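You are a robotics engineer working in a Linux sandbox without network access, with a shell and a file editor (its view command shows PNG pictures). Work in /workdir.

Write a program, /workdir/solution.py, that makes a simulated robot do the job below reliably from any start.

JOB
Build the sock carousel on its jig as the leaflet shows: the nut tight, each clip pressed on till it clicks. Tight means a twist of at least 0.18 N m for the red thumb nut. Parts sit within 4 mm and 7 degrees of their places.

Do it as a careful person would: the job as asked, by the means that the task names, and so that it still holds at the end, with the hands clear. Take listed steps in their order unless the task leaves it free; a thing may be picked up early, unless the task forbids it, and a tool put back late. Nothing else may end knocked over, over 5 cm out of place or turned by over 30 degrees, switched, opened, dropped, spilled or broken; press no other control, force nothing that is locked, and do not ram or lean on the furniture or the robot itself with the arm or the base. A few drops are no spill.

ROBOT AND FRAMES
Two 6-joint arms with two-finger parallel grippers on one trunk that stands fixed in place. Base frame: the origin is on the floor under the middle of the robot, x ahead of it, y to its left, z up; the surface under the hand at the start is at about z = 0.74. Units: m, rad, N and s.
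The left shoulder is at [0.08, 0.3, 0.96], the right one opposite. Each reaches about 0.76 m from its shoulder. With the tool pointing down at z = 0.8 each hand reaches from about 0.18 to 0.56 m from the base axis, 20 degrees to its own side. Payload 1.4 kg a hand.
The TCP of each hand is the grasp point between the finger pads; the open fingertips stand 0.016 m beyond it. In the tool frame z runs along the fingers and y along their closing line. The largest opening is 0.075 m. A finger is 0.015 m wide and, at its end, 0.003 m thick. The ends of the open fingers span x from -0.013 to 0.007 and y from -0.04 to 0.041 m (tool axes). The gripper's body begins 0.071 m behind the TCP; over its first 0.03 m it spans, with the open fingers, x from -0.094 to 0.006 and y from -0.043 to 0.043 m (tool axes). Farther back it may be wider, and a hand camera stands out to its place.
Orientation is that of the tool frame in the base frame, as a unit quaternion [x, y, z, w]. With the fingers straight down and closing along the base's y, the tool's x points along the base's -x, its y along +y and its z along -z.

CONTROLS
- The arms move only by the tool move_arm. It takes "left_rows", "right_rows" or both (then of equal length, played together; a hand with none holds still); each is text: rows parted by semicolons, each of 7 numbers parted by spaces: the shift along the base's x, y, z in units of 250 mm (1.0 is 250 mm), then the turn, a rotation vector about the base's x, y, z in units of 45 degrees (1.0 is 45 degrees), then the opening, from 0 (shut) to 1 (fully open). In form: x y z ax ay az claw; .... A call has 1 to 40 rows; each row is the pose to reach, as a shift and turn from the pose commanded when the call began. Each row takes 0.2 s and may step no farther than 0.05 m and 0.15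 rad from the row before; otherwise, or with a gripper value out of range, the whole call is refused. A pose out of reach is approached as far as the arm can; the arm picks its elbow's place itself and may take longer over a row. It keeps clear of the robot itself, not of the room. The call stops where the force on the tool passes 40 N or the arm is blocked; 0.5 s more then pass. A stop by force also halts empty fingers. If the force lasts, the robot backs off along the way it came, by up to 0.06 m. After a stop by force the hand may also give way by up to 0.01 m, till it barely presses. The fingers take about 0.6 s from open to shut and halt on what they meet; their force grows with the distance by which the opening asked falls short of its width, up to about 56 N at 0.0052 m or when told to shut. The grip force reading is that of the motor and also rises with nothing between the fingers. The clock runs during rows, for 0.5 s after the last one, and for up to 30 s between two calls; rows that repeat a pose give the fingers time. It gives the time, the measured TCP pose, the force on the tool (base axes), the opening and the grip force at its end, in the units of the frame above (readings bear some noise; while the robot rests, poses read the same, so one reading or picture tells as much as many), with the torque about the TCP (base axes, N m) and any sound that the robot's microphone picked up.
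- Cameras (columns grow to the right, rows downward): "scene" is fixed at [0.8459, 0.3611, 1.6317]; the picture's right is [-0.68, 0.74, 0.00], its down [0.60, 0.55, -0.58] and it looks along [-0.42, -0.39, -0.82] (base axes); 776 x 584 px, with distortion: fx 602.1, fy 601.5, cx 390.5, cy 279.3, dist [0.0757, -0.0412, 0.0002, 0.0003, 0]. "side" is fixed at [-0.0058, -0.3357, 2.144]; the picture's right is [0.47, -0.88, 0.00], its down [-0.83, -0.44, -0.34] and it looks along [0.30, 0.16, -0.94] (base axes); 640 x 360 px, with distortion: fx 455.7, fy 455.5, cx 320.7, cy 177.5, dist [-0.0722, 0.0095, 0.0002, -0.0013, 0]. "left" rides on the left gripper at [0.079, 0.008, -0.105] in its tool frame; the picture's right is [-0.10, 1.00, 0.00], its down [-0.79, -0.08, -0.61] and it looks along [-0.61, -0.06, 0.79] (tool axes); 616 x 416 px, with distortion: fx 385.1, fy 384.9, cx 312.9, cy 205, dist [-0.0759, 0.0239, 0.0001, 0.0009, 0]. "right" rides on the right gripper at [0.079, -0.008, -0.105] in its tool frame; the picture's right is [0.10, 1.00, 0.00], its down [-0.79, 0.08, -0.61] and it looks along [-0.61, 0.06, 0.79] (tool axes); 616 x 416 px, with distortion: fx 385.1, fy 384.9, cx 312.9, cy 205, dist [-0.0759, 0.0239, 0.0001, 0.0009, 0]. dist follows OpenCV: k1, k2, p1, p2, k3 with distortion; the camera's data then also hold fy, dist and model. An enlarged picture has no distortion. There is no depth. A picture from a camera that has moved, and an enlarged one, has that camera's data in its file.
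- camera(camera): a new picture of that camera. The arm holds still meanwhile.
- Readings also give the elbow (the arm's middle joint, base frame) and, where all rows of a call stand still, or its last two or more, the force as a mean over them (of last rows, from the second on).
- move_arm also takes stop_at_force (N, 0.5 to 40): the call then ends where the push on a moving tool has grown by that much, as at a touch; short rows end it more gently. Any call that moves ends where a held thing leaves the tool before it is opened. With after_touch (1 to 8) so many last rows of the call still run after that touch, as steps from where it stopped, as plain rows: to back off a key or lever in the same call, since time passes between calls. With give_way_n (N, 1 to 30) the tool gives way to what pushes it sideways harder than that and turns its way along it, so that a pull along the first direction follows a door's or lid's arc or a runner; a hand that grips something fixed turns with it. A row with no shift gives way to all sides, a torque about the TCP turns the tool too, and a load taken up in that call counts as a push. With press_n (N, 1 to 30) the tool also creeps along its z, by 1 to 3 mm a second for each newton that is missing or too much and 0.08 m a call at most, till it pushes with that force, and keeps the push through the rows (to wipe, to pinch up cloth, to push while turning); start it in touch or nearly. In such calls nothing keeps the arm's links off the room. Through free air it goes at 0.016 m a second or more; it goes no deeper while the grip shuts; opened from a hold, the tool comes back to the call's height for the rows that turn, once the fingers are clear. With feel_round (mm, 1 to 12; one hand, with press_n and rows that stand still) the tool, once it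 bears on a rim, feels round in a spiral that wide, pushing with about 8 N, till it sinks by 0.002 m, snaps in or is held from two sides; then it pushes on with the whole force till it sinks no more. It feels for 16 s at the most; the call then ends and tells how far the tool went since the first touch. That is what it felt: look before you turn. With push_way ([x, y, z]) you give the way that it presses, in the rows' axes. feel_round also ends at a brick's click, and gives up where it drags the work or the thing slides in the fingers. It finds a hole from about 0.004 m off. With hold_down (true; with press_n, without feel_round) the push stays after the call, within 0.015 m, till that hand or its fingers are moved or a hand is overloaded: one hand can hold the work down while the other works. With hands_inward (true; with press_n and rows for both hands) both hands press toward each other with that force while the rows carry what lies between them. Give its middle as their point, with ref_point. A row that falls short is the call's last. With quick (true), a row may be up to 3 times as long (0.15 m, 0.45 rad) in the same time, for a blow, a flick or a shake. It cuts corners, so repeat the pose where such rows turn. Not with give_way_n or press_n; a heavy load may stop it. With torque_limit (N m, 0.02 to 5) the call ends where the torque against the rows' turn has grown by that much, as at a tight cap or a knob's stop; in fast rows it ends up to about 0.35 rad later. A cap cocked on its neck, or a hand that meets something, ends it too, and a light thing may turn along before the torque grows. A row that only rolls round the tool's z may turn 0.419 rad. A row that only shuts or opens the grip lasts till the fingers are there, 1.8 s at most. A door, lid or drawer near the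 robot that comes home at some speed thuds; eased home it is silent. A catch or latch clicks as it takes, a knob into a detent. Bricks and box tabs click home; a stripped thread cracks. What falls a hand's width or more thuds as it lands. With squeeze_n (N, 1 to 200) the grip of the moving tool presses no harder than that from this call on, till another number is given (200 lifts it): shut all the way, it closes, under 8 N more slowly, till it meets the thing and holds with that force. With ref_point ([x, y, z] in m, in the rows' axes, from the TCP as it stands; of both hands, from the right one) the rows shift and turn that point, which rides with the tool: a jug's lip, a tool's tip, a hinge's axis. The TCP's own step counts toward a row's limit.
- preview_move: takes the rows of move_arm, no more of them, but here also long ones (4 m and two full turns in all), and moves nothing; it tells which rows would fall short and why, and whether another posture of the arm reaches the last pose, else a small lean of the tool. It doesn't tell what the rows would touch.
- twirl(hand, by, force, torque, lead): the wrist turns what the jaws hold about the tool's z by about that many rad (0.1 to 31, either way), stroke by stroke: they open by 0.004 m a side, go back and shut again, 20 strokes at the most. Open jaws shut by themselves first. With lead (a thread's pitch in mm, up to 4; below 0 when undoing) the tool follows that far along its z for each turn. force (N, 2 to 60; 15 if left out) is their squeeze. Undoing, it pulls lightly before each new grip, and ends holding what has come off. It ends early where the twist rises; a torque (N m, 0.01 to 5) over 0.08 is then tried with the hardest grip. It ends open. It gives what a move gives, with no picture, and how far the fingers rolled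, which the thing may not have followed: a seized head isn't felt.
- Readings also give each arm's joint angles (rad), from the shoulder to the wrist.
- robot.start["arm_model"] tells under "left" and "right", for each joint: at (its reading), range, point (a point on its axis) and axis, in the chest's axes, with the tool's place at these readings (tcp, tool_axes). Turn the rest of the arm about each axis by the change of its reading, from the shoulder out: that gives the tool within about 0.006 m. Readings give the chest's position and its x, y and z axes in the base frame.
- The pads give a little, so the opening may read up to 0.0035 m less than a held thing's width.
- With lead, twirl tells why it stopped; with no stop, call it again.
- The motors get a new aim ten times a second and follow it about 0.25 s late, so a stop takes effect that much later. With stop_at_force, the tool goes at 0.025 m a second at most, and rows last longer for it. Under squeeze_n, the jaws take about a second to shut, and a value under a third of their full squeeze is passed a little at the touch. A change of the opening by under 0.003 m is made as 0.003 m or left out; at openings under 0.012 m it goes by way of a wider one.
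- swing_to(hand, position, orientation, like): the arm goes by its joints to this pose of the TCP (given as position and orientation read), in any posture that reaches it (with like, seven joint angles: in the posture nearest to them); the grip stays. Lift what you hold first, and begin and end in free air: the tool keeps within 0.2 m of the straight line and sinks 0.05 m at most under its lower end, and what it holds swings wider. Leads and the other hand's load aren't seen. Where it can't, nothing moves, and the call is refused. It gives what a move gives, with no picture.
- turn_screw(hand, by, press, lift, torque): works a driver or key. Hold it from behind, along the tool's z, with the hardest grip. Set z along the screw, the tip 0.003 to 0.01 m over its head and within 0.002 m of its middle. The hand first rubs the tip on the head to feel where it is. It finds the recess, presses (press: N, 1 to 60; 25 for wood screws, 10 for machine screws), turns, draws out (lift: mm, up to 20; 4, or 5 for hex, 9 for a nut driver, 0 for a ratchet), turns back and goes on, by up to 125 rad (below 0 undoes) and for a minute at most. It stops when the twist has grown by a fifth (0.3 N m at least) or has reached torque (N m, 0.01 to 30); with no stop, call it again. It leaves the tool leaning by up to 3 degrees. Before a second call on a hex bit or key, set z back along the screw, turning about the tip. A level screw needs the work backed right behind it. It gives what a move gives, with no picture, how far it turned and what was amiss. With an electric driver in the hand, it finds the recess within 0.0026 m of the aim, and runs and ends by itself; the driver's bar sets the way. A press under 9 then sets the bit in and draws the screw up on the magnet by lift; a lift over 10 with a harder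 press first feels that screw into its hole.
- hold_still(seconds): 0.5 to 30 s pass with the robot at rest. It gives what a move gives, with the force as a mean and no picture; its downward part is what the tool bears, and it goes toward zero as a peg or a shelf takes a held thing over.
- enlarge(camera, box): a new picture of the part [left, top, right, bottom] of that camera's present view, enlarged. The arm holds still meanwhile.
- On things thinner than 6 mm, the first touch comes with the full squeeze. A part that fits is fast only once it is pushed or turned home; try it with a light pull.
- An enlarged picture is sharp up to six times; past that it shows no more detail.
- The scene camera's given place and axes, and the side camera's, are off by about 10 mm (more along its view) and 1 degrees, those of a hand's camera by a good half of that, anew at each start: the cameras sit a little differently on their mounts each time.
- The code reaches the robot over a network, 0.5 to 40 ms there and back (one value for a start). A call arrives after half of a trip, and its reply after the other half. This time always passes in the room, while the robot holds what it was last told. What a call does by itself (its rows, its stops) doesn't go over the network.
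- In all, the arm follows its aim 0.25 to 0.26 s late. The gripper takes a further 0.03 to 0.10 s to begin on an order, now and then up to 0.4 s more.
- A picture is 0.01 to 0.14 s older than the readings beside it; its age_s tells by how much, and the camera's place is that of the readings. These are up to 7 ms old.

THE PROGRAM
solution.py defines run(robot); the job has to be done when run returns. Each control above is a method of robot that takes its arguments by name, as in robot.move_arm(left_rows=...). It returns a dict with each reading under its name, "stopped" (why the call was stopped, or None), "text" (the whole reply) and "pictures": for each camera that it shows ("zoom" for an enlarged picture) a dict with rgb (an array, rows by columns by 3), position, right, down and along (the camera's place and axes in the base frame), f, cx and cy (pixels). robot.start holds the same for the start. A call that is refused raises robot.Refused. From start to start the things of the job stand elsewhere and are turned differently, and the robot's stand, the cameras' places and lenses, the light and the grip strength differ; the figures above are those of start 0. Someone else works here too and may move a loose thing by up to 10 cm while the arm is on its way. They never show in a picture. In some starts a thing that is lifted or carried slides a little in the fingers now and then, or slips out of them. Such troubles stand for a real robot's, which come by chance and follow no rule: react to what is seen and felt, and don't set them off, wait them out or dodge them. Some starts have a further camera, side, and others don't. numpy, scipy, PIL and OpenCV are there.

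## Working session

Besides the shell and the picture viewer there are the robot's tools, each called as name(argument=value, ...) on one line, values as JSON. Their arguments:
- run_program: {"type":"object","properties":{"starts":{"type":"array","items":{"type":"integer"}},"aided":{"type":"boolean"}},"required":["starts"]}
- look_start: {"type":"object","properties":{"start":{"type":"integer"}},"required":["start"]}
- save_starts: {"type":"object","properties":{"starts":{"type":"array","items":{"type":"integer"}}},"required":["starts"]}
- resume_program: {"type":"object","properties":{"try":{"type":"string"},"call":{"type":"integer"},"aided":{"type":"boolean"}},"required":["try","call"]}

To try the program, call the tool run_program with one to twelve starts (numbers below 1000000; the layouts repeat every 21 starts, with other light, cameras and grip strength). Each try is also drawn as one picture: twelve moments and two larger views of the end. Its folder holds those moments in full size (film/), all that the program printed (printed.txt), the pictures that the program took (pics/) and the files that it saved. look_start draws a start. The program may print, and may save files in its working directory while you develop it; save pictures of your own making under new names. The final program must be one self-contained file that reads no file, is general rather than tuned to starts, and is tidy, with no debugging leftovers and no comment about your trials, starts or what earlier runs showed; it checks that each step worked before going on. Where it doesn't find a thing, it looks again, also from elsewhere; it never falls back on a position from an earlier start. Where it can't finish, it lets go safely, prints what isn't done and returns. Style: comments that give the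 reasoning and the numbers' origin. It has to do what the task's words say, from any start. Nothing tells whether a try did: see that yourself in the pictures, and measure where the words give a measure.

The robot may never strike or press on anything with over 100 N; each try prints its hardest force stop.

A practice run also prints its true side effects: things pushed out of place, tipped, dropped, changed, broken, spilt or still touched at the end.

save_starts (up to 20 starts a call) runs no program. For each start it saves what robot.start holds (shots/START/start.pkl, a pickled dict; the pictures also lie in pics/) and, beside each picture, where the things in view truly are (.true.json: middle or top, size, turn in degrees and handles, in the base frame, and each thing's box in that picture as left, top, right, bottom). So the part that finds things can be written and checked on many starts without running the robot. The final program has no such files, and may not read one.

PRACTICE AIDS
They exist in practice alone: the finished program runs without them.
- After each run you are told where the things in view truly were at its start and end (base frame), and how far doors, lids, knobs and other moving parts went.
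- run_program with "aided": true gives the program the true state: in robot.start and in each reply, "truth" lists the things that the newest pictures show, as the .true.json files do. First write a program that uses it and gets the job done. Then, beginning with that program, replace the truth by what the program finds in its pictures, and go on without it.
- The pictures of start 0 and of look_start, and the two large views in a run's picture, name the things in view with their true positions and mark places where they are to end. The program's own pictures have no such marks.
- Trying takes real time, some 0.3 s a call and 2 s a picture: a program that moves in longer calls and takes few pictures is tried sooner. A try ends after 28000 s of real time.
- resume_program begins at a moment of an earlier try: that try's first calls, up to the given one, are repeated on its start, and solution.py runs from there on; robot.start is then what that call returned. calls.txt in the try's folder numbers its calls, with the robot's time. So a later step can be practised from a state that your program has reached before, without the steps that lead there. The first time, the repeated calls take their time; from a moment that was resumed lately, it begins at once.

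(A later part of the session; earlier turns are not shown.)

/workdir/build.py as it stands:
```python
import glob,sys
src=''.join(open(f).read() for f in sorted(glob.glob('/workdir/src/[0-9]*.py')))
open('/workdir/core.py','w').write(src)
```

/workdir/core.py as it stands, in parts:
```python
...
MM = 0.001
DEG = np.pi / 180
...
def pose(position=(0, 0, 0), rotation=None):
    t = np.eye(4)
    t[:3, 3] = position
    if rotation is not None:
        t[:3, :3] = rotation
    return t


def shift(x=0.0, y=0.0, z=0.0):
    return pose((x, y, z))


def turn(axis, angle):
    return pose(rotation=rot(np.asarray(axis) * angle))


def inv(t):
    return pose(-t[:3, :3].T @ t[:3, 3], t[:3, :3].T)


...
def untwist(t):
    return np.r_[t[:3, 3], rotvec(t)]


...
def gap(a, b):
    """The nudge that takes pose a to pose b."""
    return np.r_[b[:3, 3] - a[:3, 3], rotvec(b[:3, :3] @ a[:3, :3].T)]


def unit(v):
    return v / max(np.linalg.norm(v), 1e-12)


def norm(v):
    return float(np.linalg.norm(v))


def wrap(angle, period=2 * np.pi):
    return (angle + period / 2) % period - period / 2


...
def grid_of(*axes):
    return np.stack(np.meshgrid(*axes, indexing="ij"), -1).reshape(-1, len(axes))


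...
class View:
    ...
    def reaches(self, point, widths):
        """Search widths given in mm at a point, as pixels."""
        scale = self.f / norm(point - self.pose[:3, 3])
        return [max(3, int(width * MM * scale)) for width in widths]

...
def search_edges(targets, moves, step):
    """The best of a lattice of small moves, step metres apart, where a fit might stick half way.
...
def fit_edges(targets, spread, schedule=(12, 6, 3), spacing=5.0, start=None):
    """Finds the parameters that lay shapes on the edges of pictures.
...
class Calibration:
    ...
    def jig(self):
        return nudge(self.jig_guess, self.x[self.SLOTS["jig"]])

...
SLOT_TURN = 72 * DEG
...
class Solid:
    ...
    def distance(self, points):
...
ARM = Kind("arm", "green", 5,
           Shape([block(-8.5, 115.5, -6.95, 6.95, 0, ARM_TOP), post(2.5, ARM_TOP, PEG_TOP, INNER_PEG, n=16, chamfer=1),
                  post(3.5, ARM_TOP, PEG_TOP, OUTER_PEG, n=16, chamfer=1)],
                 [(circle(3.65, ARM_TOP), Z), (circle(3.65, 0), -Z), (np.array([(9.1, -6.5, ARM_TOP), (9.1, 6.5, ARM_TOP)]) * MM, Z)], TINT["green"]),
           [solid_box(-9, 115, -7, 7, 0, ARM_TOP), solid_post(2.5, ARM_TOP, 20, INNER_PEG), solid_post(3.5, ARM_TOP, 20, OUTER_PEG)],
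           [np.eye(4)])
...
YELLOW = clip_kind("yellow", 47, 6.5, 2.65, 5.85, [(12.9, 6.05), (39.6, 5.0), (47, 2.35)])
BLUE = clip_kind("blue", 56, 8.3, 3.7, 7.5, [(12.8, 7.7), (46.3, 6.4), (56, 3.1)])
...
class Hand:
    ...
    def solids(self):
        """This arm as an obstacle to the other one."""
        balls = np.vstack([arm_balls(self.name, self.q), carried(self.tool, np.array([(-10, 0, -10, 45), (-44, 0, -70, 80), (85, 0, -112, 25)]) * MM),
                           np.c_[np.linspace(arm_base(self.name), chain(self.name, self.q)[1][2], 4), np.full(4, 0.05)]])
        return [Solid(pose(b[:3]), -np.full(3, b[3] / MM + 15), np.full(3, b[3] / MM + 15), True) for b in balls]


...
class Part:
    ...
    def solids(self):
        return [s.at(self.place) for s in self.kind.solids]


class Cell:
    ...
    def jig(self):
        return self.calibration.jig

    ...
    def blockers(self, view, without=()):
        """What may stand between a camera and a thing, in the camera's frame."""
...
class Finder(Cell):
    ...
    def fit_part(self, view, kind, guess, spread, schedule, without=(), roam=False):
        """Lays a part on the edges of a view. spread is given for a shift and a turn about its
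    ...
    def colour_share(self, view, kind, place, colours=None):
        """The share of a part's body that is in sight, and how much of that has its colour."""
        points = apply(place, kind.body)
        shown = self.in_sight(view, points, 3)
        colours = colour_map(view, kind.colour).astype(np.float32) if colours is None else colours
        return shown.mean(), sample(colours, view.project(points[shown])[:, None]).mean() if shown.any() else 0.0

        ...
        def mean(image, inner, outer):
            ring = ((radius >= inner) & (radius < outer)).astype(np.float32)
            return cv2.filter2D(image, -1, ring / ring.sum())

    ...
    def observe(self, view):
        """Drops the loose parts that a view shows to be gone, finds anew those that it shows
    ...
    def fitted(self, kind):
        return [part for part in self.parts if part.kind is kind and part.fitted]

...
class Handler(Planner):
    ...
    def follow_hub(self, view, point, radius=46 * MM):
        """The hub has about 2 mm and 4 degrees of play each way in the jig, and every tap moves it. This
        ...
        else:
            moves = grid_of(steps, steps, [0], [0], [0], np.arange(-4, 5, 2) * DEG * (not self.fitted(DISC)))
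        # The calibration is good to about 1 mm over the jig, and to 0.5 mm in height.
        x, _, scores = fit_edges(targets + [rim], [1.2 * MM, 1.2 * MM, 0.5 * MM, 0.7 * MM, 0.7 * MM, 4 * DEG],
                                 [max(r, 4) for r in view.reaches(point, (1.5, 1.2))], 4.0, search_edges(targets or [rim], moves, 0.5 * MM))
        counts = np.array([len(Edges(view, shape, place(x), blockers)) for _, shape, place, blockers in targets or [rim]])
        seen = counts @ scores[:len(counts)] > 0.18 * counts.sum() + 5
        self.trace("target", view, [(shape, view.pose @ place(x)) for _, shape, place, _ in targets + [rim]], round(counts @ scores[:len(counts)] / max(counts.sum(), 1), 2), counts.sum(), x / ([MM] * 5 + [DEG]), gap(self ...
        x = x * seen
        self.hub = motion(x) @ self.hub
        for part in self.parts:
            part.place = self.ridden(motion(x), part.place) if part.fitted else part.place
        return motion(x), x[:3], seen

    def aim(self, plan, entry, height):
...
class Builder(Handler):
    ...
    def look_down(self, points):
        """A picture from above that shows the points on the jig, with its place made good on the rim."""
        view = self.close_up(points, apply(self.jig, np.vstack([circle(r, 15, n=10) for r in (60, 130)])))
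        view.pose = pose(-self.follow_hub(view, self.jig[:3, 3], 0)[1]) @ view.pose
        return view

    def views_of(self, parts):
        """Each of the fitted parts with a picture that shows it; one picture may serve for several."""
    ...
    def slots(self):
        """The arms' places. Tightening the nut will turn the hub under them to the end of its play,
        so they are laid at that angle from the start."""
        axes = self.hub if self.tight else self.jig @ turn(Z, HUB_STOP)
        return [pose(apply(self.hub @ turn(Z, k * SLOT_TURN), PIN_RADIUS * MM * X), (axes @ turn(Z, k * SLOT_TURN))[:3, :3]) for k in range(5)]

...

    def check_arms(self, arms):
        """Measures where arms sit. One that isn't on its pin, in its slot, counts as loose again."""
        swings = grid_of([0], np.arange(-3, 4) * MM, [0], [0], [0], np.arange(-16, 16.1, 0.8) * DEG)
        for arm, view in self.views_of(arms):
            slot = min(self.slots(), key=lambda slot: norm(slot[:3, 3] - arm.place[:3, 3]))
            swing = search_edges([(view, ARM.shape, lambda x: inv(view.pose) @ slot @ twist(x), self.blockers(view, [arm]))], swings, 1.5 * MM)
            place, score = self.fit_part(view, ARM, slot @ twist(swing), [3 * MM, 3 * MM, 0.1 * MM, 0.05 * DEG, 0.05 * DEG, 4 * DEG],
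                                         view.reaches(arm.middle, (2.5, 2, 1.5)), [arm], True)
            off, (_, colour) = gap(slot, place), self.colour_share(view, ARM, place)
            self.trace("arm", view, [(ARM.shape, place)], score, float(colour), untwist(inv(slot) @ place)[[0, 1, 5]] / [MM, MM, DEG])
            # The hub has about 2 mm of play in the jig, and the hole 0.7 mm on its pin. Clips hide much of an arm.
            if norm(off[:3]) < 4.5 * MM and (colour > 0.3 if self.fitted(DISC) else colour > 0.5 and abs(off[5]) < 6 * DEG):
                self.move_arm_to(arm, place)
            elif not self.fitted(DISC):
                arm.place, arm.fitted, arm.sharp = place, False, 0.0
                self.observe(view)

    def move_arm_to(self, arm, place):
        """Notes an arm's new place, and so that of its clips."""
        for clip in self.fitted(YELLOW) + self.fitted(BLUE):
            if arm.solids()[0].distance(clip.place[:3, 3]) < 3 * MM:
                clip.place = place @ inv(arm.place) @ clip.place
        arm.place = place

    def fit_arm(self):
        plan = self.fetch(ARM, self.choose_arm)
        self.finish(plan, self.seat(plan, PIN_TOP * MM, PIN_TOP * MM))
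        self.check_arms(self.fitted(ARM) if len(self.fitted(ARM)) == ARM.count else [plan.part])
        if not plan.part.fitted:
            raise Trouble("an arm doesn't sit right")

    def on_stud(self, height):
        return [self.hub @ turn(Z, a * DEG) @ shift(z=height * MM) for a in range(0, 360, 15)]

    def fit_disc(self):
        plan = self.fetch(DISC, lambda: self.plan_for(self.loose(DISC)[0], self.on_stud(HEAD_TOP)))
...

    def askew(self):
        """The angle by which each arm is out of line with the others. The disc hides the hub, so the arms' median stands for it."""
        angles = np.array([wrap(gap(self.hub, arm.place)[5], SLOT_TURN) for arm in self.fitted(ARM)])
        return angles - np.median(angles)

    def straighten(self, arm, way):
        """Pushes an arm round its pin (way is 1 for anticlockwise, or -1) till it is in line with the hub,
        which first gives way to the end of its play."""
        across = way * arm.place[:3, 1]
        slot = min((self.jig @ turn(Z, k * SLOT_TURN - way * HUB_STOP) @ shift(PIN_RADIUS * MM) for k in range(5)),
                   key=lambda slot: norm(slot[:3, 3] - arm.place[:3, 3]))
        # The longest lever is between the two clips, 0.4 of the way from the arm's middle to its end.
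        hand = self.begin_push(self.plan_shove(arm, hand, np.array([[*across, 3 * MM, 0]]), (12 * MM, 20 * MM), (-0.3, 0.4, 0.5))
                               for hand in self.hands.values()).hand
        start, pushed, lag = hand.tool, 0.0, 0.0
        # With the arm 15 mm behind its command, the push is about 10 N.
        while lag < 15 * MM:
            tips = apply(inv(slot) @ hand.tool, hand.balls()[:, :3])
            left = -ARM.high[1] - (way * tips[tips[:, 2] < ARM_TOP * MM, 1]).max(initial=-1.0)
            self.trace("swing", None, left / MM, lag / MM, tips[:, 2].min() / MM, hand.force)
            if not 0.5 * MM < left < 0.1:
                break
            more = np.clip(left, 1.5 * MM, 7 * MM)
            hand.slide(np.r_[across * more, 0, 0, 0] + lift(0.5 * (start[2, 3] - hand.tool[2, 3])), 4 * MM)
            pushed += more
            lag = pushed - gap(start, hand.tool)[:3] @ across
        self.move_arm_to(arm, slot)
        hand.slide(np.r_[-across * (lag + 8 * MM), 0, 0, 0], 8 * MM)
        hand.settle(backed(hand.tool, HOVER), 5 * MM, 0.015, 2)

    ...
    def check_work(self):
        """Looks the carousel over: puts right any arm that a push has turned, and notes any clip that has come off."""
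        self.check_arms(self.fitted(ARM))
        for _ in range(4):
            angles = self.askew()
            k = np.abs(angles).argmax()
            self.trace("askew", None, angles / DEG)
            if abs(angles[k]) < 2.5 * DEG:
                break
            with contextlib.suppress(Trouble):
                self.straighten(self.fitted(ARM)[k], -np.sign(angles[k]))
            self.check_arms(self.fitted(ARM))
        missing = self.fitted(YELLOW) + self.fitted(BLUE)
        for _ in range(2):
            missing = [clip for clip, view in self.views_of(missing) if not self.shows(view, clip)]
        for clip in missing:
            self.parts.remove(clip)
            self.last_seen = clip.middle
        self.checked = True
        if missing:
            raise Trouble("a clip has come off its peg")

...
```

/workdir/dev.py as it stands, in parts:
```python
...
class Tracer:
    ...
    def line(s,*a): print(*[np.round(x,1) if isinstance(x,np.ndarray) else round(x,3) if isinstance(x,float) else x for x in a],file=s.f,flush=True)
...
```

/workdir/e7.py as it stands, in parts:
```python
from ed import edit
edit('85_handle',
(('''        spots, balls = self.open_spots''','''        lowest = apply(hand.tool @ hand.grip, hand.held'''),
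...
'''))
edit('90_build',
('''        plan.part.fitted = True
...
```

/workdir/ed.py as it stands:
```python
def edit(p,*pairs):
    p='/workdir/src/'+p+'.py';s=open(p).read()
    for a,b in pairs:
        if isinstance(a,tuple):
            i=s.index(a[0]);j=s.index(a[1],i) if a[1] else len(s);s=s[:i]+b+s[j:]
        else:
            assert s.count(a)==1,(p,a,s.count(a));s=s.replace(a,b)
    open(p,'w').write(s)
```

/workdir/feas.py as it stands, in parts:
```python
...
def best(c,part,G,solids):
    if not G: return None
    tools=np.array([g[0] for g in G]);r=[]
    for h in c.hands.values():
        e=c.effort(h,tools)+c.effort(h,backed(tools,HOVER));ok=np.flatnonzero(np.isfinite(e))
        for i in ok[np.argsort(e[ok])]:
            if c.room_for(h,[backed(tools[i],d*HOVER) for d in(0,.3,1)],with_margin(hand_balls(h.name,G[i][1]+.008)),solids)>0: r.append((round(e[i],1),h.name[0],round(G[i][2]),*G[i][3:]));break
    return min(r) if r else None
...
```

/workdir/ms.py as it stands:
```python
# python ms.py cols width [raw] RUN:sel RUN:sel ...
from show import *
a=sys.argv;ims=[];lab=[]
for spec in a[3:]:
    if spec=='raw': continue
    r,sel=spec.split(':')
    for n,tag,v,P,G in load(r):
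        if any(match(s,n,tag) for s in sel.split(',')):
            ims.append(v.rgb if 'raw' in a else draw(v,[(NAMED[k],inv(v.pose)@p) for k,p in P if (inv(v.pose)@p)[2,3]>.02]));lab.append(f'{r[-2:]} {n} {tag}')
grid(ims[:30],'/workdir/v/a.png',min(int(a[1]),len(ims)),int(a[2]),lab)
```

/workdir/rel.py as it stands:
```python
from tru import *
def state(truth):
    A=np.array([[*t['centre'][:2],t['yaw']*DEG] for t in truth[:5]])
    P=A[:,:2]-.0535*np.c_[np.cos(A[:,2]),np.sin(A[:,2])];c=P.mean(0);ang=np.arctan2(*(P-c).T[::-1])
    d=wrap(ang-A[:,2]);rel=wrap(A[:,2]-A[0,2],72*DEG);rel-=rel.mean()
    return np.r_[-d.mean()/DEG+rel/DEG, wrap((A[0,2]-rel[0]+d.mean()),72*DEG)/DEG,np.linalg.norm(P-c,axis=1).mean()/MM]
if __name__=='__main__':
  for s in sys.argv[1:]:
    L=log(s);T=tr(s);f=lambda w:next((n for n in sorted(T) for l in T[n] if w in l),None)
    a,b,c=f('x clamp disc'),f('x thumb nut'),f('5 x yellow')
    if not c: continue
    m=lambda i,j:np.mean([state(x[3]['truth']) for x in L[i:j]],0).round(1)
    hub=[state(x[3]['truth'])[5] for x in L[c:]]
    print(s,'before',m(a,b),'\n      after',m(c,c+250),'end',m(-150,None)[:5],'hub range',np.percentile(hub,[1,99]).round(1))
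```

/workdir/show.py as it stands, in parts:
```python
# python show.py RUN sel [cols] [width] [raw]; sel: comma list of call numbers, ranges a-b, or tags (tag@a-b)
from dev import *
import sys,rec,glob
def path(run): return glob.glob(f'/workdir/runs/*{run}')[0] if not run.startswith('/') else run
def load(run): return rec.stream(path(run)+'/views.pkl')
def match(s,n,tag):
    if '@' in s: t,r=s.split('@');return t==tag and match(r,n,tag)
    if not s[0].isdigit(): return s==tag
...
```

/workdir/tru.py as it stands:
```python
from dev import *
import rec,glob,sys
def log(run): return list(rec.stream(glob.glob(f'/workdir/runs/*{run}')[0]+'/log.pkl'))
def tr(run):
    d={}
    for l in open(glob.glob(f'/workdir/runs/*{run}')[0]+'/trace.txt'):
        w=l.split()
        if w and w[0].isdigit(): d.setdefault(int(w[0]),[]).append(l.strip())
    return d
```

```bash
cd /workdir && cut -c1-170 runs/030_start38/trace.txt | awk '{ if ($2=="swing" && (c++%3)) next; print }' | head -120
```

```text
1013 step check the arms and clips sim 0 wall 0 cpu 2
1016 target 0.79 145 [-0.5 -0.6 -0.7  0.   0.   0. ] [-0.3 -2.5  0.8]
1016 arm 0.402 0.548 [ 2.4 -0.1 -4.5]
1018 target 0.77 125 [-0.6  0.4 -0.2  0.   0.   0. ] [-0.3 -2.5  0.8]
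1018 arm 0.46 0.588 [ 0.5  3.9 -4.1]
1020 target 0.8 205 [ 0.2 -0.3  0.   0.   0.   0. ] [-0.3 -2.5  0.8]
1020 arm 0.429 0.563 [-8.5 -3.7 -0.8]
1022 target 0.76 175 [-0.2 -0.8 -0.1  0.   0.   0. ] [-0.3 -2.5  0.8]
1022 arm 0.39 0.687 [-9.6  1.4  4.2]
1024 target 0.76 201 [ 0.6  0.6 -0.1  0.   0.   0. ] [-0.3 -2.5  0.8]
1024 arm 0.404 0.482 [ 1.3 -4.7 -1.5]
1024 askew [-3.3 -2.9  2.3  0.   1.6]
1024 shove right False 0.576 [505.   42.2 838.9] [-1.7  0.7 -0. ] [ 0.2  0.7 -0.7]
1031 swing 15.263 0.0 4.388 [ 6.1  2.1 -1.1]
1034 swing 2.563 3.464 2.444 [ 3.9  1.7 -0.2]
1037 swing 0.447 6.947 4.465 [ 5.7  2.1 -1. ]
1044 target 0.81 160 [ 0.9 -0.4 -0.3  0.   0.   0. ] [-0.3 -2.5  0.8]
1044 arm 0.323 0.578 [ 2.2  0.9 -0.9]
1044 arm 0.281 0.507 [-0.3  5.6 -2. ]
1048 target 0.65 188 [-0.6  0.9  0.6  0.   0.   0. ] [-0.3 -2.5  0.8]
1048 arm 0.428 0.503 [-3.6 -2.3  2.6]
1052 target 0.81 169 [ 0.5 -0.8  0.2  0.   0.   0. ] [-0.3 -2.5  0.8]
1052 arm 0.39 0.546 [-9.1  2.6  7.4]
1054 target 0.75 183 [0.1 1.  0.3 0.  0.  0. ] [-0.3 -2.5  0.8]
1054 arm 0.697 0.472 [-1.4 -3.7  2. ]
1054 askew [ 0.  -3.1  3.6 -0.3  2.9]
1054 shove right False 0.0 [407.5 -94.7 836.6] [-1.1  1.3 -0. ] [ 0.1  0.8 -0.6]
1062 swing 18.115 4.333 0.145 [ 4.5 -1.9  0.5]
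1071 target 0.82 155 [-0.2 -1.1  0.2  0.   0.   0. ] [-0.3 -2.5  0.8]
1071 arm 0.311 0.562 [ 2.9 -1.2 -7. ]
1071 arm 0.404 0.429 [ 0.8  3.3 -7.4]
1071 arm 0.304 0.603 [-4.  -4.1 -3.5]
1071 arm 0.301 0.426 [-8.8  0.6  1.6]
1073 target 0.8 158 [ 0.4  0.4 -0.3  0.   0.   0. ] [-0.3 -2.5  0.8]
1073 arm 0.34 0.572 [-1.  -5.7 -4.3]
1073 askew [-2.7 -3.1  0.   3.1  6.3]
1073 shove right False 0.0 [369.3  27.8 838.7] [1.1 1.7 0. ] [ 0.4  0.6 -0.7]
1080 swing 20.592 0.0 4.245 [ 1.4  0.1 -0.7]
1083 swing 3.088 2.289 4.315 [-2.3 -3.1  1.4]
1086 swing 1.538 8.216 4.638 [-3.1 -3.1  3.3]
1094 target 0.84 176 [-0.7  0.2 -0.1  0.   0.   0. ] [-0.3 -2.5  0.8]
1094 arm 0.317 0.518 [ 3.4 -1.5 -7.8]
1094 arm 0.644 0.257 [ 0.9  2.6 -6.8]
1099 target 0.72 140 [-0.9 -0.8 -0.3  0.   0.   0. ] [-0.3 -2.5  0.8]
1099 arm 0.648 0.547 [-6.1 -4.4 -3.6]
1104 target 0.72 208 [-0.2  0.3  0.4  0.   0.   0. ] [-0.3 -2.5  0.8]
1104 arm 0.571 0.545 [-8.   1.5  1. ]
1104 arm 0.526 0.519 [ 0.4 -6.  -5.7]
1104 askew [-3.4 -3.1  0.   3.1  0. ]
1104 shove right False 0.556 [512.3  40.8 839.2] [-1.4  0.6 -0. ] [ 0.2  0.6 -0.7]
1109 swing 21.114 0.0 3.566 [-3.8 -2.2  0.6]
1112 swing 2.937 2.997 0.395 [2.5 0.3 0.7]
1115 swing 0.893 6.753 2.684 [ 2.1  1.  -0.2]
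1121 target 0.68 169 [ 0.  -0.  -0.3  0.   0.   0. ] [-0.3 -2.5  0.8]
1121 arm 0.509 0.598 [ 2.2  1.5 -0.9]
1123 target 0.72 180 [-0.1 -1.5  0.1  0.   0.   0. ] [-0.3 -2.5  0.8]
1123 arm 0.344 0.457 [-0.3  5.  -0.7]
1125 target 0.63 167 [-0.6 -0.4 -0.2  0.   0.   0. ] [-0.3 -2.5  0.8]
1125 arm 0.561 0.617 [-3.5 -2.5  2.5]
1127 target 0.62 228 [-0.4  0.6 -0.4  0.   0.   0. ] [-0.3 -2.5  0.8]
1127 arm 0.578 0.706 [-4.1  3.4  7.7]
1127 arm 0.42 0.65 [ 0.3 -3.4  0.5]
1129 target 0.77 192 [-0.   0.3  0.2  0.   0.   0. ] [-0.3 -2.5  0.8]
1129 clip 0.575 1.0
1129 clip 0.645 0.938
1129 clip 0.612 1.0
1132 target 0.82 155 [-0.1  0.7  0.1  0.   0.   0. ] [-0.3 -2.5  0.8]
1132 clip 0.111 0.541
1134 target 0.74 168 [-0.2  0.5 -0.4  0.   0.   0. ] [-0.3 -2.5  0.8]
1134 clip 0.145 0.869
1134 clip 0.118 0.525
1136 target 0.71 181 [ 0.3 -1.1  0.5  0.   0.   0. ] [-0.3 -2.5  0.8]
1136 clip 0.484 0.939
1139 target 0.65 190 [0.8 0.9 0.4 0.  0.  0. ] [-0.3 -2.5  0.8]
1139 clip 0.535 0.908
1139 clip 0.229 0.657
1143 target 0.78 180 [-0.6 -0.4  0.2  0.   0.   0. ] [-0.3 -2.5  0.8]
1143 clip 0.448 1.0
```

```bash
cd /workdir && python ms.py 3 600 030_start38:arm@1016-1024,clip@1132-1132 && for r in 33 35 38 42 45; do grep " target " runs/029_start$r/trace.txt | tail -22 | sed 's/.*\] \[/[/' | tr '\n' ' ' | tr -s ' '; echo; done
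```

```text
[ 0.3 3.2 -3.8] [ 0.3 3. -3.9] [-0.1 3. -4.1] [ 0.3 2.8 -4. ] [ 0.6 2.7 -3.8] [ 0.4 2.1 -4. ] [ 0.5 2.4 -3.7] [-0.1 2.9 -3.4] [ 0.3 4.2 -3.7] [ 0.1 2.5 -3.7] [ 0.3 2.3 -3.1] [ 0.1 2.9 -3.3] [ 0.1 3.3 -3.5] [ 0.2 2.9 -3.4] [ 0.5 3. -3. ] [ 1.6 3.1 -2.8] [ 0.8 2.6 -2.8] [ 0.6 2.8 -2.5] [-0.3 2.8 -2.6] [-0.4 2. -3.6] [-0.6 1.9 -4. ] [-0.8 1.9 -3.6] 
[ 0.1 -2.7 -2.6] [-0.2 -3.3 -2.7] [-0.4 -3.8 -3.3] [-0.1 -3.6 -3.1] [ 0.3 -3.4 -2.9] [ 0.3 -2.1 -1. ] [ 0.6 -1.4 -1. ] [ 0.5 -1.2 -1. ] [ 0.3 -1.1 -0.3] [ 0.2 -0.9 -2.6] [-0.1 -1.3 -4.1] [-0.1 -1.3 -4.1] [-0.1 -1.3 -4.1] [-0.1 -1.3 -4.1] [-0.1 -1.3 -4.1] [-0.1 -1.3 -4.1] [-0.1 -1.3 -4.1] [-0.1 -1.3 -4.1] [-0.1 -1.3 -4.1] [-0.2 -0.9 -0.7] [-0.3 -0.5 -0.5] [-0.3 -0.5 -0.5] 
[ 0.6 -0.9 -3.6] [ 1.2 -2. -2.5] [ 1.2 -1.8 -2.5] [ 0.9 -2.3 -3.3] [ 1.7 -2.5 -2.2] [ 0.6 -3.5 -1.5] [ 0.4 -4.2 -1.9] [-0.4 -3.8 -1.9] [ 0.5 -3.3 -1.7] [ 0.3 -3.5 -0.7] [ 0.3 -5. 7.4] [-0.1 -4.6 7.3] [-0.1 -3.7 8.2] [-0.4 -3.4 9.3] [-0.3 -2.9 1.3] [-0.3 -2.7 1.1] [-0.6 -2.7 0.7] [-0.6 -2.8 0.2] [-1.5 -3.5 -0.4] [-1.4 -2.7 1.6] [-1.3 -2.4 1.4] [-1.3 -2.3 1.1] 
[ 1.4 2.4 -12. ] [ 1.4 2.4 -12. ] [ 1.4 2.4 -12. ] [ 1.4 2.4 -12. ] [ 1.4 2.4 -12. ] [ 1.4 2.4 -12. ] [ 1.4 2.4 -12. ] [ 1.4 2.4 -12. ] [ 1.2 1.9 -7.2] [ 1.2 1.9 -7.2] [ 1.2 1.9 -7.2] [ 1.2 1.9 -7.2] [ 1.2 1.9 -7.2] [ 1.2 1.9 -7.2] [ 1.2 1.9 -7.2] [ 1.2 1.9 -7.2] [0.2 1.4 1.2] [-0.2 1.5 1.2] [-0.2 1.5 1.2] [-0.2 1.5 1.2] [-0.2 1.5 1.2] [-0.2 1.5 1.2] 
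[ 1.4 -1.4 -3.1] [ 1.8 -1.5 -3.9] [ 0. -1. -3.2] [-0.6 1. -2. ] [ 0.1 -0.4 -3.7] [ 0.7 -1.2 -5.4] [ 0.9 -1.9 -3.1] [ 1.1 -2.5 -3.1] [ 1.7 -3.3 -3.2] [ 1.8 -3.1 -2.9] [ 1.6 -3.8 -3.5] [ 0.9 -3.4 -3.6] [ 0.6 -3.5 -6.2] [-0.5 -3.5 -3.1] [-1.1 -1.7 -3.4] [-1.9 -0.2 -0.9] [-1.9 -0.2 -0.9] [-1.9 -0.2 -0.9] [-1.9 -0.2 -0.9] [-1.9 -0.2 -0.9] [-1.4 0.1 -7.5] [-1.3 0.9 -7.6] 
```

View /workdir/v/a.png

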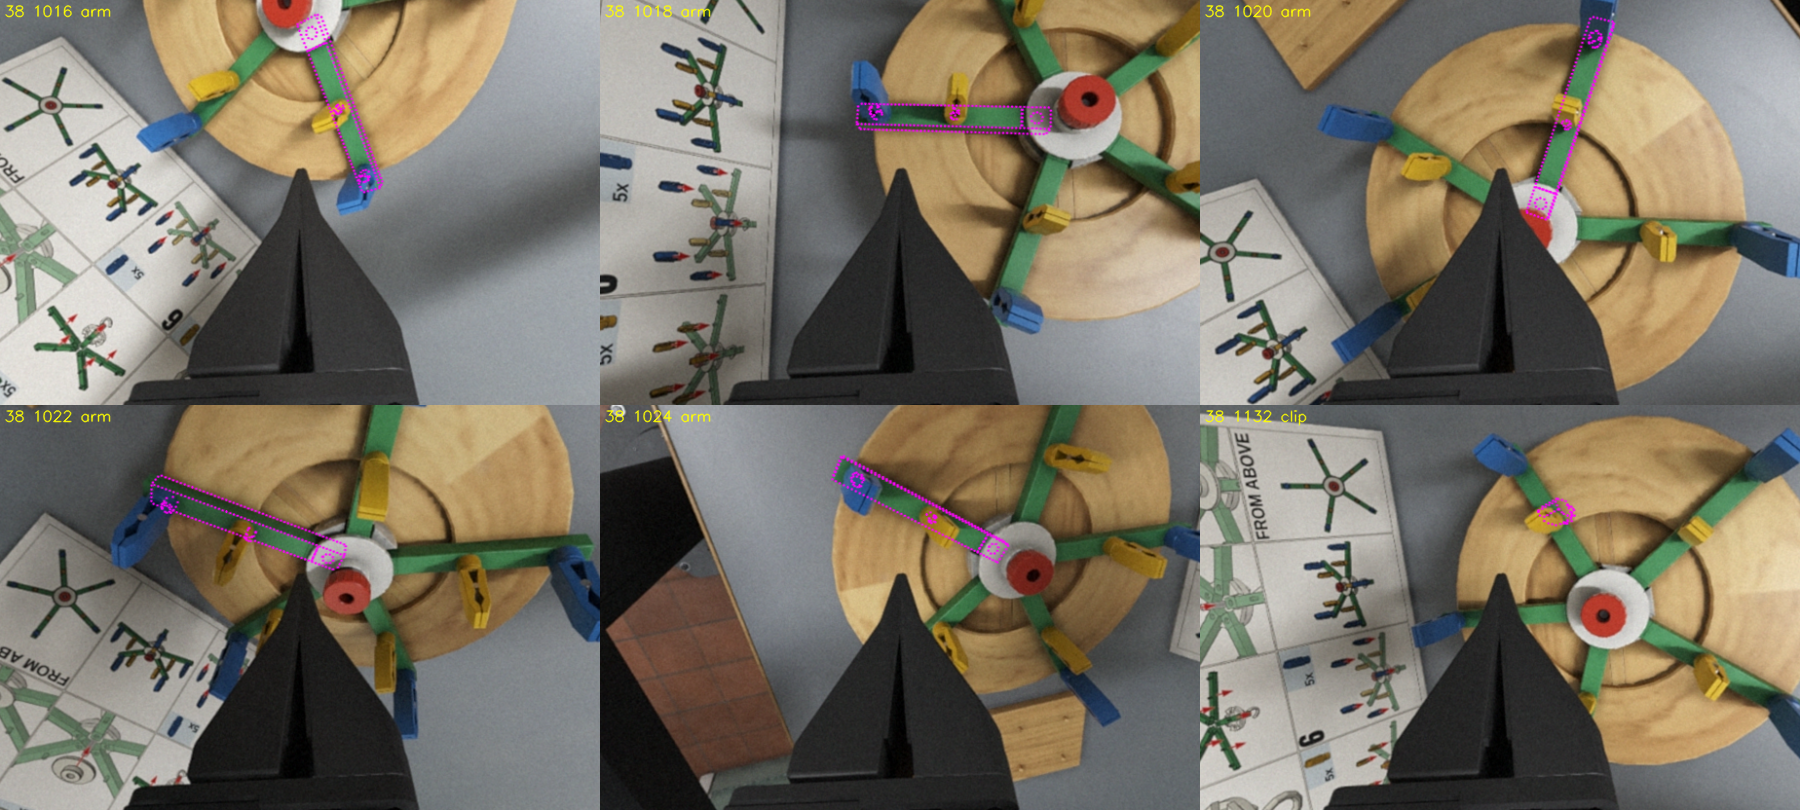

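```bash
cd /workdir && python - <<'EOF'
from tru import *
for s in (33,34,35,36,37,38,39,40,44,45,52):
    L=log(f'029_start{s}');T=tr(f'029_start{s}');c=next(n for n in sorted(T) for l in T[n] if '5 x yellow' in l)
    P=np.array([x[3]['truth'][6]['centre'][:2] for x in L[c:] if x[3]['truth'][6]['name'].startswith('red')])*1000
    D=np.array([x[3]['truth'][5]['centre'][:2] for x in L[c:]])*1000
    print(s,P.min(0),np.ptp(P,axis=0),(D-P).mean(0))
EOF
```

```text
33 [413. -51.] [2. 3.] [-0.264  0.193]
34 [ 363. -102.] [1. 1.] [0.002 0.474]
35 [463.  -1.] [2. 2.] [0.207 0.067]
36 [464.  99.] [1. 3.] [-0.004  0.747]
37 [ 413. -152.] [2. 2.] [ 0.548 -0.535]
38 [463.  -2.] [2. 4.] [0.726 0.26 ]
39 [ 362. -101.] [3. 3.] [-0.204 -0.027]
40 [413.  48.] [2. 4.] [ 0.478 -0.458]
44 [364.  48.] [1. 1.] [-0.408 -0.004]
45 [463.  50.] [2. 2.] [ 0.839 -0.179]
52 [414.  -1.] [1. 3.] [-0.907 -0.248]
```

```bash
cd /workdir && python - <<'EOF'
from ed import edit
edit('85_handle',
('''        x = x * seen
''','''        x = x * seen
        # What would take the hub beyond its play is put down to the picture.
        off = (self.hub - self.jig)[:2, 3] + x[3:5]
        excess = unit(off) * max(norm(off) - 2 * MM, 0)
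        x += np.r_[excess, 0, -excess, 0]
'''))
edit('90_build',
('''        view.pose = pose(-self.follow_hub(view, self.jig[:3, 3], 0)[1]) @ view.pose
''','''        view.pose = pose(-self.follow_hub(view, self.hub[:3, 3], 10 * MM * self.tight)[1]) @ view.pose
'''),
(('''    def check_arms(self, arms):''','''    def fit_arm(self):'''),
'''    def swung(self, view, arm):
        """An arm's slot, and its place turned about the pin so as to fit a picture best."""
        slot = min(self.slots(), key=lambda slot: norm(slot[:3, 3] - arm.place[:3, 3]))
        target = view, ARM.shape, lambda x: inv(view.pose) @ slot @ shift(*x[:2]) @ turn(Z, x[2]), self.blockers(view, [arm])
        swing = search_edges([target], grid_of([0], np.arange(-3, 4) * MM, np.arange(-16, 16.1, 0.8) * DEG), 1.5 * MM)
        x, _, _ = fit_edges([target], [0.7 * MM, 1.5 * MM, 10 * DEG], view.reaches(arm.middle, (2, 1.5)), 3.0, swing)
        return slot, slot @ shift(*x[:2]) @ turn(Z, x[2])

    def check_arms(self, arms):
        """Measures where arms sit. One that isn't on its pin, in its slot, counts as loose again."""
        for arm, view in self.views_of(arms):
            slot, guess = self.swung(view, arm)
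            arm.place, score = self.fit_part(view, ARM, guess, [3 * MM, 3 * MM, 0.1 * MM, 0.05 * DEG, 0.05 * DEG, 4 * DEG],
                                             view.reaches(arm.middle, (2.5, 2, 1.5)), [arm], True)
            off, (_, colour) = gap(slot, arm.place), self.colour_share(view, ARM, arm.place)
            self.trace("arm", view, [(ARM.shape, arm.place)], score, float(colour), untwist(inv(slot) @ arm.place)[[0, 1, 5]] / [MM, MM, DEG])
            # The hub has about 2 mm of play in the jig, and the hole 0.7 mm on its pin.
            if norm(off[:3]) > 4.5 * MM or abs(off[5]) > 6 * DEG or colour < 0.5:
                arm.fitted, arm.sharp = False, 0.0
                self.observe(view)

'''),
(('''    def askew(self):''','''    def straighten('''),
'''    def move_arm_to(self, arm, place):
        """Notes an arm's new place, and so that of its clips."""
        for clip in self.fitted(YELLOW) + self.fitted(BLUE):
            if arm.solids()[0].distance(clip.place[:3, 3]) < 3 * MM:
                clip.place = place @ inv(arm.place) @ clip.place
        arm.place = place

    def askew(self):
        """Measures by what angle each clamped arm is out of line. The disc hides the hub, so the arms' median stands for it."""
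        for arm, view in self.views_of(self.fitted(ARM)):
            slot, place = self.swung(view, arm)
            self.trace("arm", view, [(ARM.shape, place)], untwist(inv(slot) @ place)[[0, 1, 5]] / [MM, MM, DEG])
            self.move_arm_to(arm, place)
        angles = np.array([wrap(gap(self.hub, arm.place)[5], SLOT_TURN) for arm in self.fitted(ARM)])
        self.hub = self.hub @ turn(Z, np.median(angles))
        return angles - np.median(angles)

'''),
(('''        self.check_arms(self.fitted(ARM))
        for _ in range(4):''','''        missing = self.fitted(YELLOW)'''),
'''        for pushes_left in range(4, -1, -1):
            angles = self.askew()
            k = np.abs(angles).argmax()
            self.trace("askew", None, angles / DEG, gap(self.jig, self.hub)[[0, 1, 5]] / [MM, MM, DEG])
            if abs(angles[k]) < 2.5 * DEG or not pushes_left:
                break
            with contextlib.suppress(Trouble):
                self.straighten(self.fitted(ARM)[k], -np.sign(angles[k]))
'''))
EOF
python build.py && python -c "import core"
```

```text
(no output)
```

resume_program(try="029_start38", call=1013, aided=true)

```text
start 38: the program ran to its end; ended at 1639 s after 139 calls; force stops 0; side effects: none; picture: runs/031_start38/film.png
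truly, at the start (base frame, m): carousel arm middle [0.415, 0.261, 0.75], turned 15.0 degrees; carousel arm middle [0.562, 0.234, 0.75], turned 167.0 degrees; carousel arm middle [0.588, 0.159, 0.75], turned -18.0 degrees; carousel arm middle [0.322, 0.144, 0.75], turned -138.0 degrees; carousel arm middle [0.464, 0.541, 0.75], turned 177.0 degrees; clamp disc middle [0.475, 0.392, 0.746], turned -28.0 degrees; red thumb nut middle [0.3, 0.346, 0.748], turned -165.0 degrees; yellow sock clip middle [0.318, 0.027, 0.746], turned 120.0 degrees; yellow sock clip middle [0.641, -0.111, 0.746], turned 63.0 degrees; yellow sock clip middle [0.379, -0.382, 0.746], turned -52.0 degrees; yellow sock clip middle [0.539, -0.151, 0.746], turned -47.0 degrees; yellow sock clip middle [0.529, -0.411, 0.746], turned -55.0 degrees; blue sock clip middle [0.601, -0.258, 0.755], turned 3.0 degrees; blue sock clip middle [0.463, -0.202, 0.748], turned 31.0 degrees; blue sock clip middle [0.451, -0.288, 0.76], turned -22.0 degrees; blue sock clip middle [0.266, -0.27, 0.748], turned 98.0 degrees
truly, at the end (base frame, m): carousel arm middle [0.538, -0.006, 0.83], turned -6.0 degrees; carousel arm middle [0.402, -0.04, 0.83], turned -147.0 degrees; carousel arm middle [0.487, -0.07, 0.83], turned -71.0 degrees; carousel arm middle [0.494, 0.068, 0.83], turned 66.0 degrees; carousel arm middle [0.407, 0.048, 0.83], turned 141.0 degrees; clamp disc middle [0.465, 0.001, 0.838], turned -59.0 degrees; red thumb nut middle [0.464, 0.001, 0.852], turned 68.0 degrees; yellow sock clip middle [0.409, 0.046, 0.856], turned 140.0 degrees; yellow sock clip middle [0.493, 0.066, 0.856], turned -113.0 degrees; yellow sock clip middle [0.486, -0.068, 0.856], turned -72.0 degrees; yellow sock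 clip middle [0.404, -0.039, 0.856], turned -146.0 degrees; yellow sock clip middle [0.536, -0.006, 0.856], turned 172.0 degrees; blue sock clip middle [0.586, -0.011, 0.86], turned -3.0 degrees; blue sock clip middle [0.362, -0.066, 0.86], turned 34.0 degrees; blue sock clip middle [0.502, -0.116, 0.86], turned -72.0 degrees; blue sock clip middle [0.514, 0.111, 0.86], turned 66.0 degrees
[5, 1, 1, 5, 5] 1152 calls, wall 365 cpu 66 []
```

```bash
cd /workdir && grep -v " target " runs/031_start38/trace.txt | cut -c1-170 | head -120; python - <<'EOF'
from rel import *
L=log('031_start38');T=tr('031_start38')
for n,_,_,o in L:
    if any('askew' in l for l in T.get(n,[])) : print(n,state(o['truth']).round(1),[t['yaw'] for t in o['truth'][:7]])
EOF
```

```text
1013 step check the arms and clips sim 0 wall 0 cpu 0
1016 arm [ 0.   0.3 -4.5]
1018 arm [-0.6  1.2 -6.7]
1020 arm [ 0.  -4.8 -5.8]
1022 arm [-0.1  0.3 -0.8]
1024 arm [-0.3 -5.7 -7.7]
1024 askew [ 1.3 -0.9  0.   5.  -1.9] [-1.2 -1.6  0.5]
1024 shove left False 0.596 [509.1 -39.2 839. ] [-2.7 -1.2 -0. ] [ 0.2 -0.7 -0.7]
1028 swing 19.207 0.0 3.797 [-2.5  2.3  0.4]
1029 swing 11.409 0.034 -1.274 [ 6.6 -2.8 -1.6]
1030 swing 4.772 -0.199 0.31 [ 5.5 -2.7 -0.2]
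1031 swing 4.092 3.916 0.753 [ 2.2 -1.3 -0.6]
1032 swing 3.082 6.416 2.915 [ 2.9 -1.3 -0.1]
1033 swing 2.547 8.842 3.303 [ 3.  -0.5 -0.7]
1034 swing 2.354 11.092 3.342 [ 4.  -1.1 -1.5]
1035 swing 2.064 13.111 3.357 [ 3.4 -0.4 -0.1]
1036 swing 1.516 14.596 3.598 [ 4.2 -0.7 -1.4]
1041 arm [ 0.5 -2.3 -6.9]
1041 arm [ 0.3  1.3 -6. ]
1046 arm [ 0.  -2.8 -3.2]
1048 arm [-0.7  1.9  1.4]
1051 arm [-0.7 -5.  -3.9]
1051 askew [-3.  -2.1  0.7  5.3  0. ] [-1.2 -1.6 -3.4]
1051 shove left False 0.63 [505.2 -41.9 839. ] [-1.6 -0.6 -0. ] [ 0.1 -0.5 -0.9]
1056 swing 13.251 0.0 5.295 [-0.7  1.6  0.2]
1057 swing 5.502 1.961 1.2 [ 2.2 -0.5  0.4]
1058 swing 4.756 6.595 1.995 [ 3.3 -1.9 -0.6]
1059 swing 4.815 8.469 4.627 [ 5.2 -2.1  0. ]
1060 swing 3.474 11.856 5.69 [ 4.3 -1.7 -0.6]
1061 swing 2.135 13.869 6.718 [ 3.3  0.1 -0.4]
1066 arm [-0.3 -0.4 -3.6]
1068 arm [ 0.3  2.8 -3. ]
1072 arm [-0.2 -1.   0.6]
1074 arm [-0.1  2.9  5.2]
1078 arm [ 0.2 -3.7  0. ]
1078 askew [-3.7 -3.1  0.5  5.1  0. ] [-1.2 -1.6 -3.3]
1078 shove left False 0.603 [508.3 -40.7 838.8] [-1.8 -0.6 -0. ] [ 0.2 -0.7 -0.7]
1082 swing 18.1 0.0 2.688 [-6.4  3.4  0.5]
1083 swing 8.885 -0.803 -3.563 [ 1.6 -0.2 -0.1]
1084 swing 3.111 -0.607 0.567 [ 1.8 -1.1 -1.2]
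1085 swing 2.086 0.933 1.071 [ 3.2 -0.6 -0.1]
1086 swing 1.837 2.75 1.496 [ 2.6 -0.9 -0.3]
1087 swing 1.637 4.338 2.036 [ 2.1 -0.5 -0.9]
1088 swing 1.723 6.054 2.666 [ 3.6 -0.8 -1.1]
1089 swing 1.748 7.216 3.514 [ 3.8 -1.  -0.6]
1090 swing 1.633 8.833 3.309 [ 2.2 -0.8 -1.4]
1091 swing 1.454 10.267 3.222 [ 3.6  0.4 -0.6]
1092 swing 1.272 11.519 3.363 [ 4.   0.3 -1.1]
1093 swing 0.947 12.66 3.273 [ 3.4 -0.4  0.1]
1094 swing 0.886 14.029 3.538 [ 3.4  0.6 -0.4]
1099 arm [ 0.4 -0.7 -3.5]
1099 arm [ 0.3  2.6 -3.1]
1104 arm [-0.3 -0.9  0.8]
1106 arm [-0.3  2.6  4.8]
1110 arm [-0.5 -2.9 -0.2]
1110 askew [-3.3 -3.   1.   5.   0. ] [-1.2 -1.6 -3.5]
1110 shove left False 0.571 [504.1 -44.  838.7] [-2.7 -0.9 -0. ] [ 0.2 -0.7 -0.7]
1114 swing 11.593 0.0 2.913 [-1.5  0.8  0.2]
1115 swing 4.204 1.053 -4.253 [ 1.5  0.6 -0.3]
1116 swing 1.612 1.558 0.233 [ 2.  -0.3  0.3]
1117 swing 1.435 2.96 1.338 [ 2.9 -0.9  0.1]
1118 swing 1.526 4.203 1.956 [ 3.  -1.5 -0.7]
1119 swing 1.425 5.575 2.294 [ 1.8 -0.2 -0.5]
1120 swing 1.246 6.857 2.396 [ 2.7 -0.4 -0.5]
1121 swing 1.348 8.422 3.008 [ 2.6 -0.4 -0.5]
1122 swing 0.726 9.234 3.607 [ 8.3 -2.3 -2.2]
1123 swing 0.696 10.687 3.135 [ 3.  -1.4 -1.2]
1124 swing 0.616 12.074 3.165 [ 3.6 -0.7 -0.7]
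1125 swing 0.415 13.334 3.189 [ 4.3  0.3 -1.4]
1130 arm [ 0.  -0.9 -3.2]
1134 arm [ 0.2  2.3 -2.8]
1136 arm [-0.1 -0.6  0.6]
1136 arm [-0.7  2.2  4.1]
1136 arm [-0.2 -2.5 -0.3]
1136 askew [-2.9 -2.4  1.   4.4  0. ] [-1.2 -1.6 -3.9]
1138 clip 0.361 0.868
1138 clip 0.382 0.936
1140 clip 0.529 1.0
1140 clip 0.584 0.992
1140 clip 0.74 0.946
1140 clip 0.67 0.985
1140 clip 0.635 0.849
1145 clip 0.219 0.936
1147 clip 0.423 0.889
1149 clip 0.704 1.0
1024 [-2.8  0.2  5.2 -3.8  0.2 -0.2 20.7] [-3.0, -144.0, -67.0, 68.0, 144.0, -56.0, 71.0]
1051 [-1.9  1.1  6.1 -1.9  1.1 -4.1 20.4] [-6.0, -147.0, -70.0, 66.0, 141.0, -59.0, 68.0]
1078 [-2.2  0.8  5.8 -2.2  0.8 -3.8 20.7] [-6.0, -147.0, -70.0, 66.0, 141.0, -59.0, 68.0]
1110 [-2.2  0.8  4.8 -2.2  0.8 -3.8 20.6] [-6.0, -147.0, -71.0, 66.0, 141.0, -59.0, 68.0]
1136 [-2.2  0.8  4.8 -2.2  0.8 -3.8 20.6] [-6.0, -147.0, -71.0, 66.0, 141.0, -59.0, 68.0]
```

```bash
cd /workdir && python - <<'EOF'
from tru import *
for r in ('029_start38','029_start33','029_start45','029_start35','031_start38'):
    c=rec.state(f'runs/{r}/end.pkl')
    print(r,[((p[:3,3]-c.jig[:3,3])/MM).round(1) for p in (c.hub,c.fitted(DISC)[0].place,c.fitted(NUT)[0].place)])
EOF
grep " target " runs/031_start38/trace.txt | head -12; grep -n "target\|touch\|first\|step" runs/029_start38/trace.txt | awk -F: '$1>60' | sed -n '/clamp disc/,/5 x yellow/p' | cut -c1-150;  python ms.py 3 600 031_start38:target@1016-1041
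```

```text
029_start38 [array([-0.3, -2.5,  0. ]), array([-0.3, -2.5, 12. ]), array([-0.3, -2.5, 24.5])]
029_start33 [array([0.6, 2.1, 0. ]), array([ 0.6,  2.1, 12. ]), array([ 0.6,  2.1, 24.5])]
029_start45 [array([0.8, 0.7, 0. ]), array([ 0.8,  0.7, 12. ]), array([ 0.8,  0.7, 24.5])]
029_start35 [array([ 1. , -0.9,  0. ]), array([ 1. , -0.9, 12. ]), array([ 1. , -0.9, 24.5])]
031_start38 [array([-1.2, -1.6,  0. ]), array([-1.2, -1.6, 12. ]), array([-1.2, -1.6, 24.5])]
1016 target 0.0 0 [ 0.1 -0.  -0.3  0.   0.   0. ] [-0.3 -2.5  0.8]
1018 target 0.34 42 [ 0.7  1.5 -0.8 -0.3 -0.1  2.8] [-0.2 -2.   0.8]
1020 target 0.4 48 [-0.6 -0.2 -0.4 -0.1 -0.   2. ] [-0.5 -1.9  3.7]
1022 target 0.43 93 [ 0.  -1.1  0.  -0.7  0.3  0.7] [-0.6 -1.9  5.7]
1024 target 0.7 186 [ 0.4 -0.7  0.4  0.   0.   0. ] [-1.2 -1.6  6.4]
1041 target 0.81 161 [ 0.5 -0.8  0.   0.   0.   0. ] [-1.2 -1.6  0.5]
1046 target 0.67 185 [-0.3  0.2  0.1  0.   0.   0. ] [-1.2 -1.6  0.5]
1048 target 0.69 144 [-0.2  0.6  0.1  0.   0.   0. ] [-1.2 -1.6  0.5]
1051 target 0.77 191 [ 0.1  0.4 -0.4  0.   0.   0. ] [-1.2 -1.6  0.5]
1066 target 0.64 188 [ 0.6  1.3 -0.1  0.   0.   0. ] [-1.2 -1.6 -3.4]
1068 target 0.75 212 [0.7 0.8 0.3 0.  0.  0. ] [-1.2 -1.6 -3.4]
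1072 target 0.71 167 [ 2.8 -0.7  0.3  0.   0.   0. ] [-1.2 -1.6 -3.4]
97:197 step fit 1 x clamp disc sim 301 wall 619 cpu 28
103:210 target 0.66 156 [-0.   0.5  0.1 -0.7 -0.2 -0.7] [ 0.7 -1.7  0.6]
108:216 step fit 1 x thumb nut sim 326 wall 668 cpu 28
114:227 target 0.41 892 [-0.5  0.2 -0.1  0.3  0.3  0.9] [ 0.  -1.8 -0. ]
115:233 touch [0. 0.] [ 0.2 -0.4 -3.2 -0.1  0.   0.2] 5.858 [ 1.4 -1.2  0.9]
118:238 first [  0.3  -0.1  -3.6  -0.3  -0.4 -39.3] [-6.9  4.8 -1.1] [-2. -6. 10.]
119:241 step tighten the nut sim 352 wall 734 cpu 29
121:244 target 0.35 882 [-0.4  0.  -0.6  0.2  0.7 -2.8] [ 0.3 -1.5  0.8]
152:375 target 0.84 174 [-0.2  0.2  0.1  0.   0.   0. ] [ 0.4 -0.8 -3.5]
155:380 target 0.81 187 [0.2 1.2 0.4 0.  0.  0. ] [ 0.4 -0.8 -3.5]
157:384 target 0.79 181 [-0.3  0.6  0.   0.   0.   0. ] [ 0.4 -0.8 -3.5]
159:386 target 0.76 195 [ 0.2 -0.2  0.3  0.   0.   0. ] [ 0.4 -0.8 -3.5]
161:386 step fit 5 x yellow clip sim 620 wall 1316 cpu 33
```

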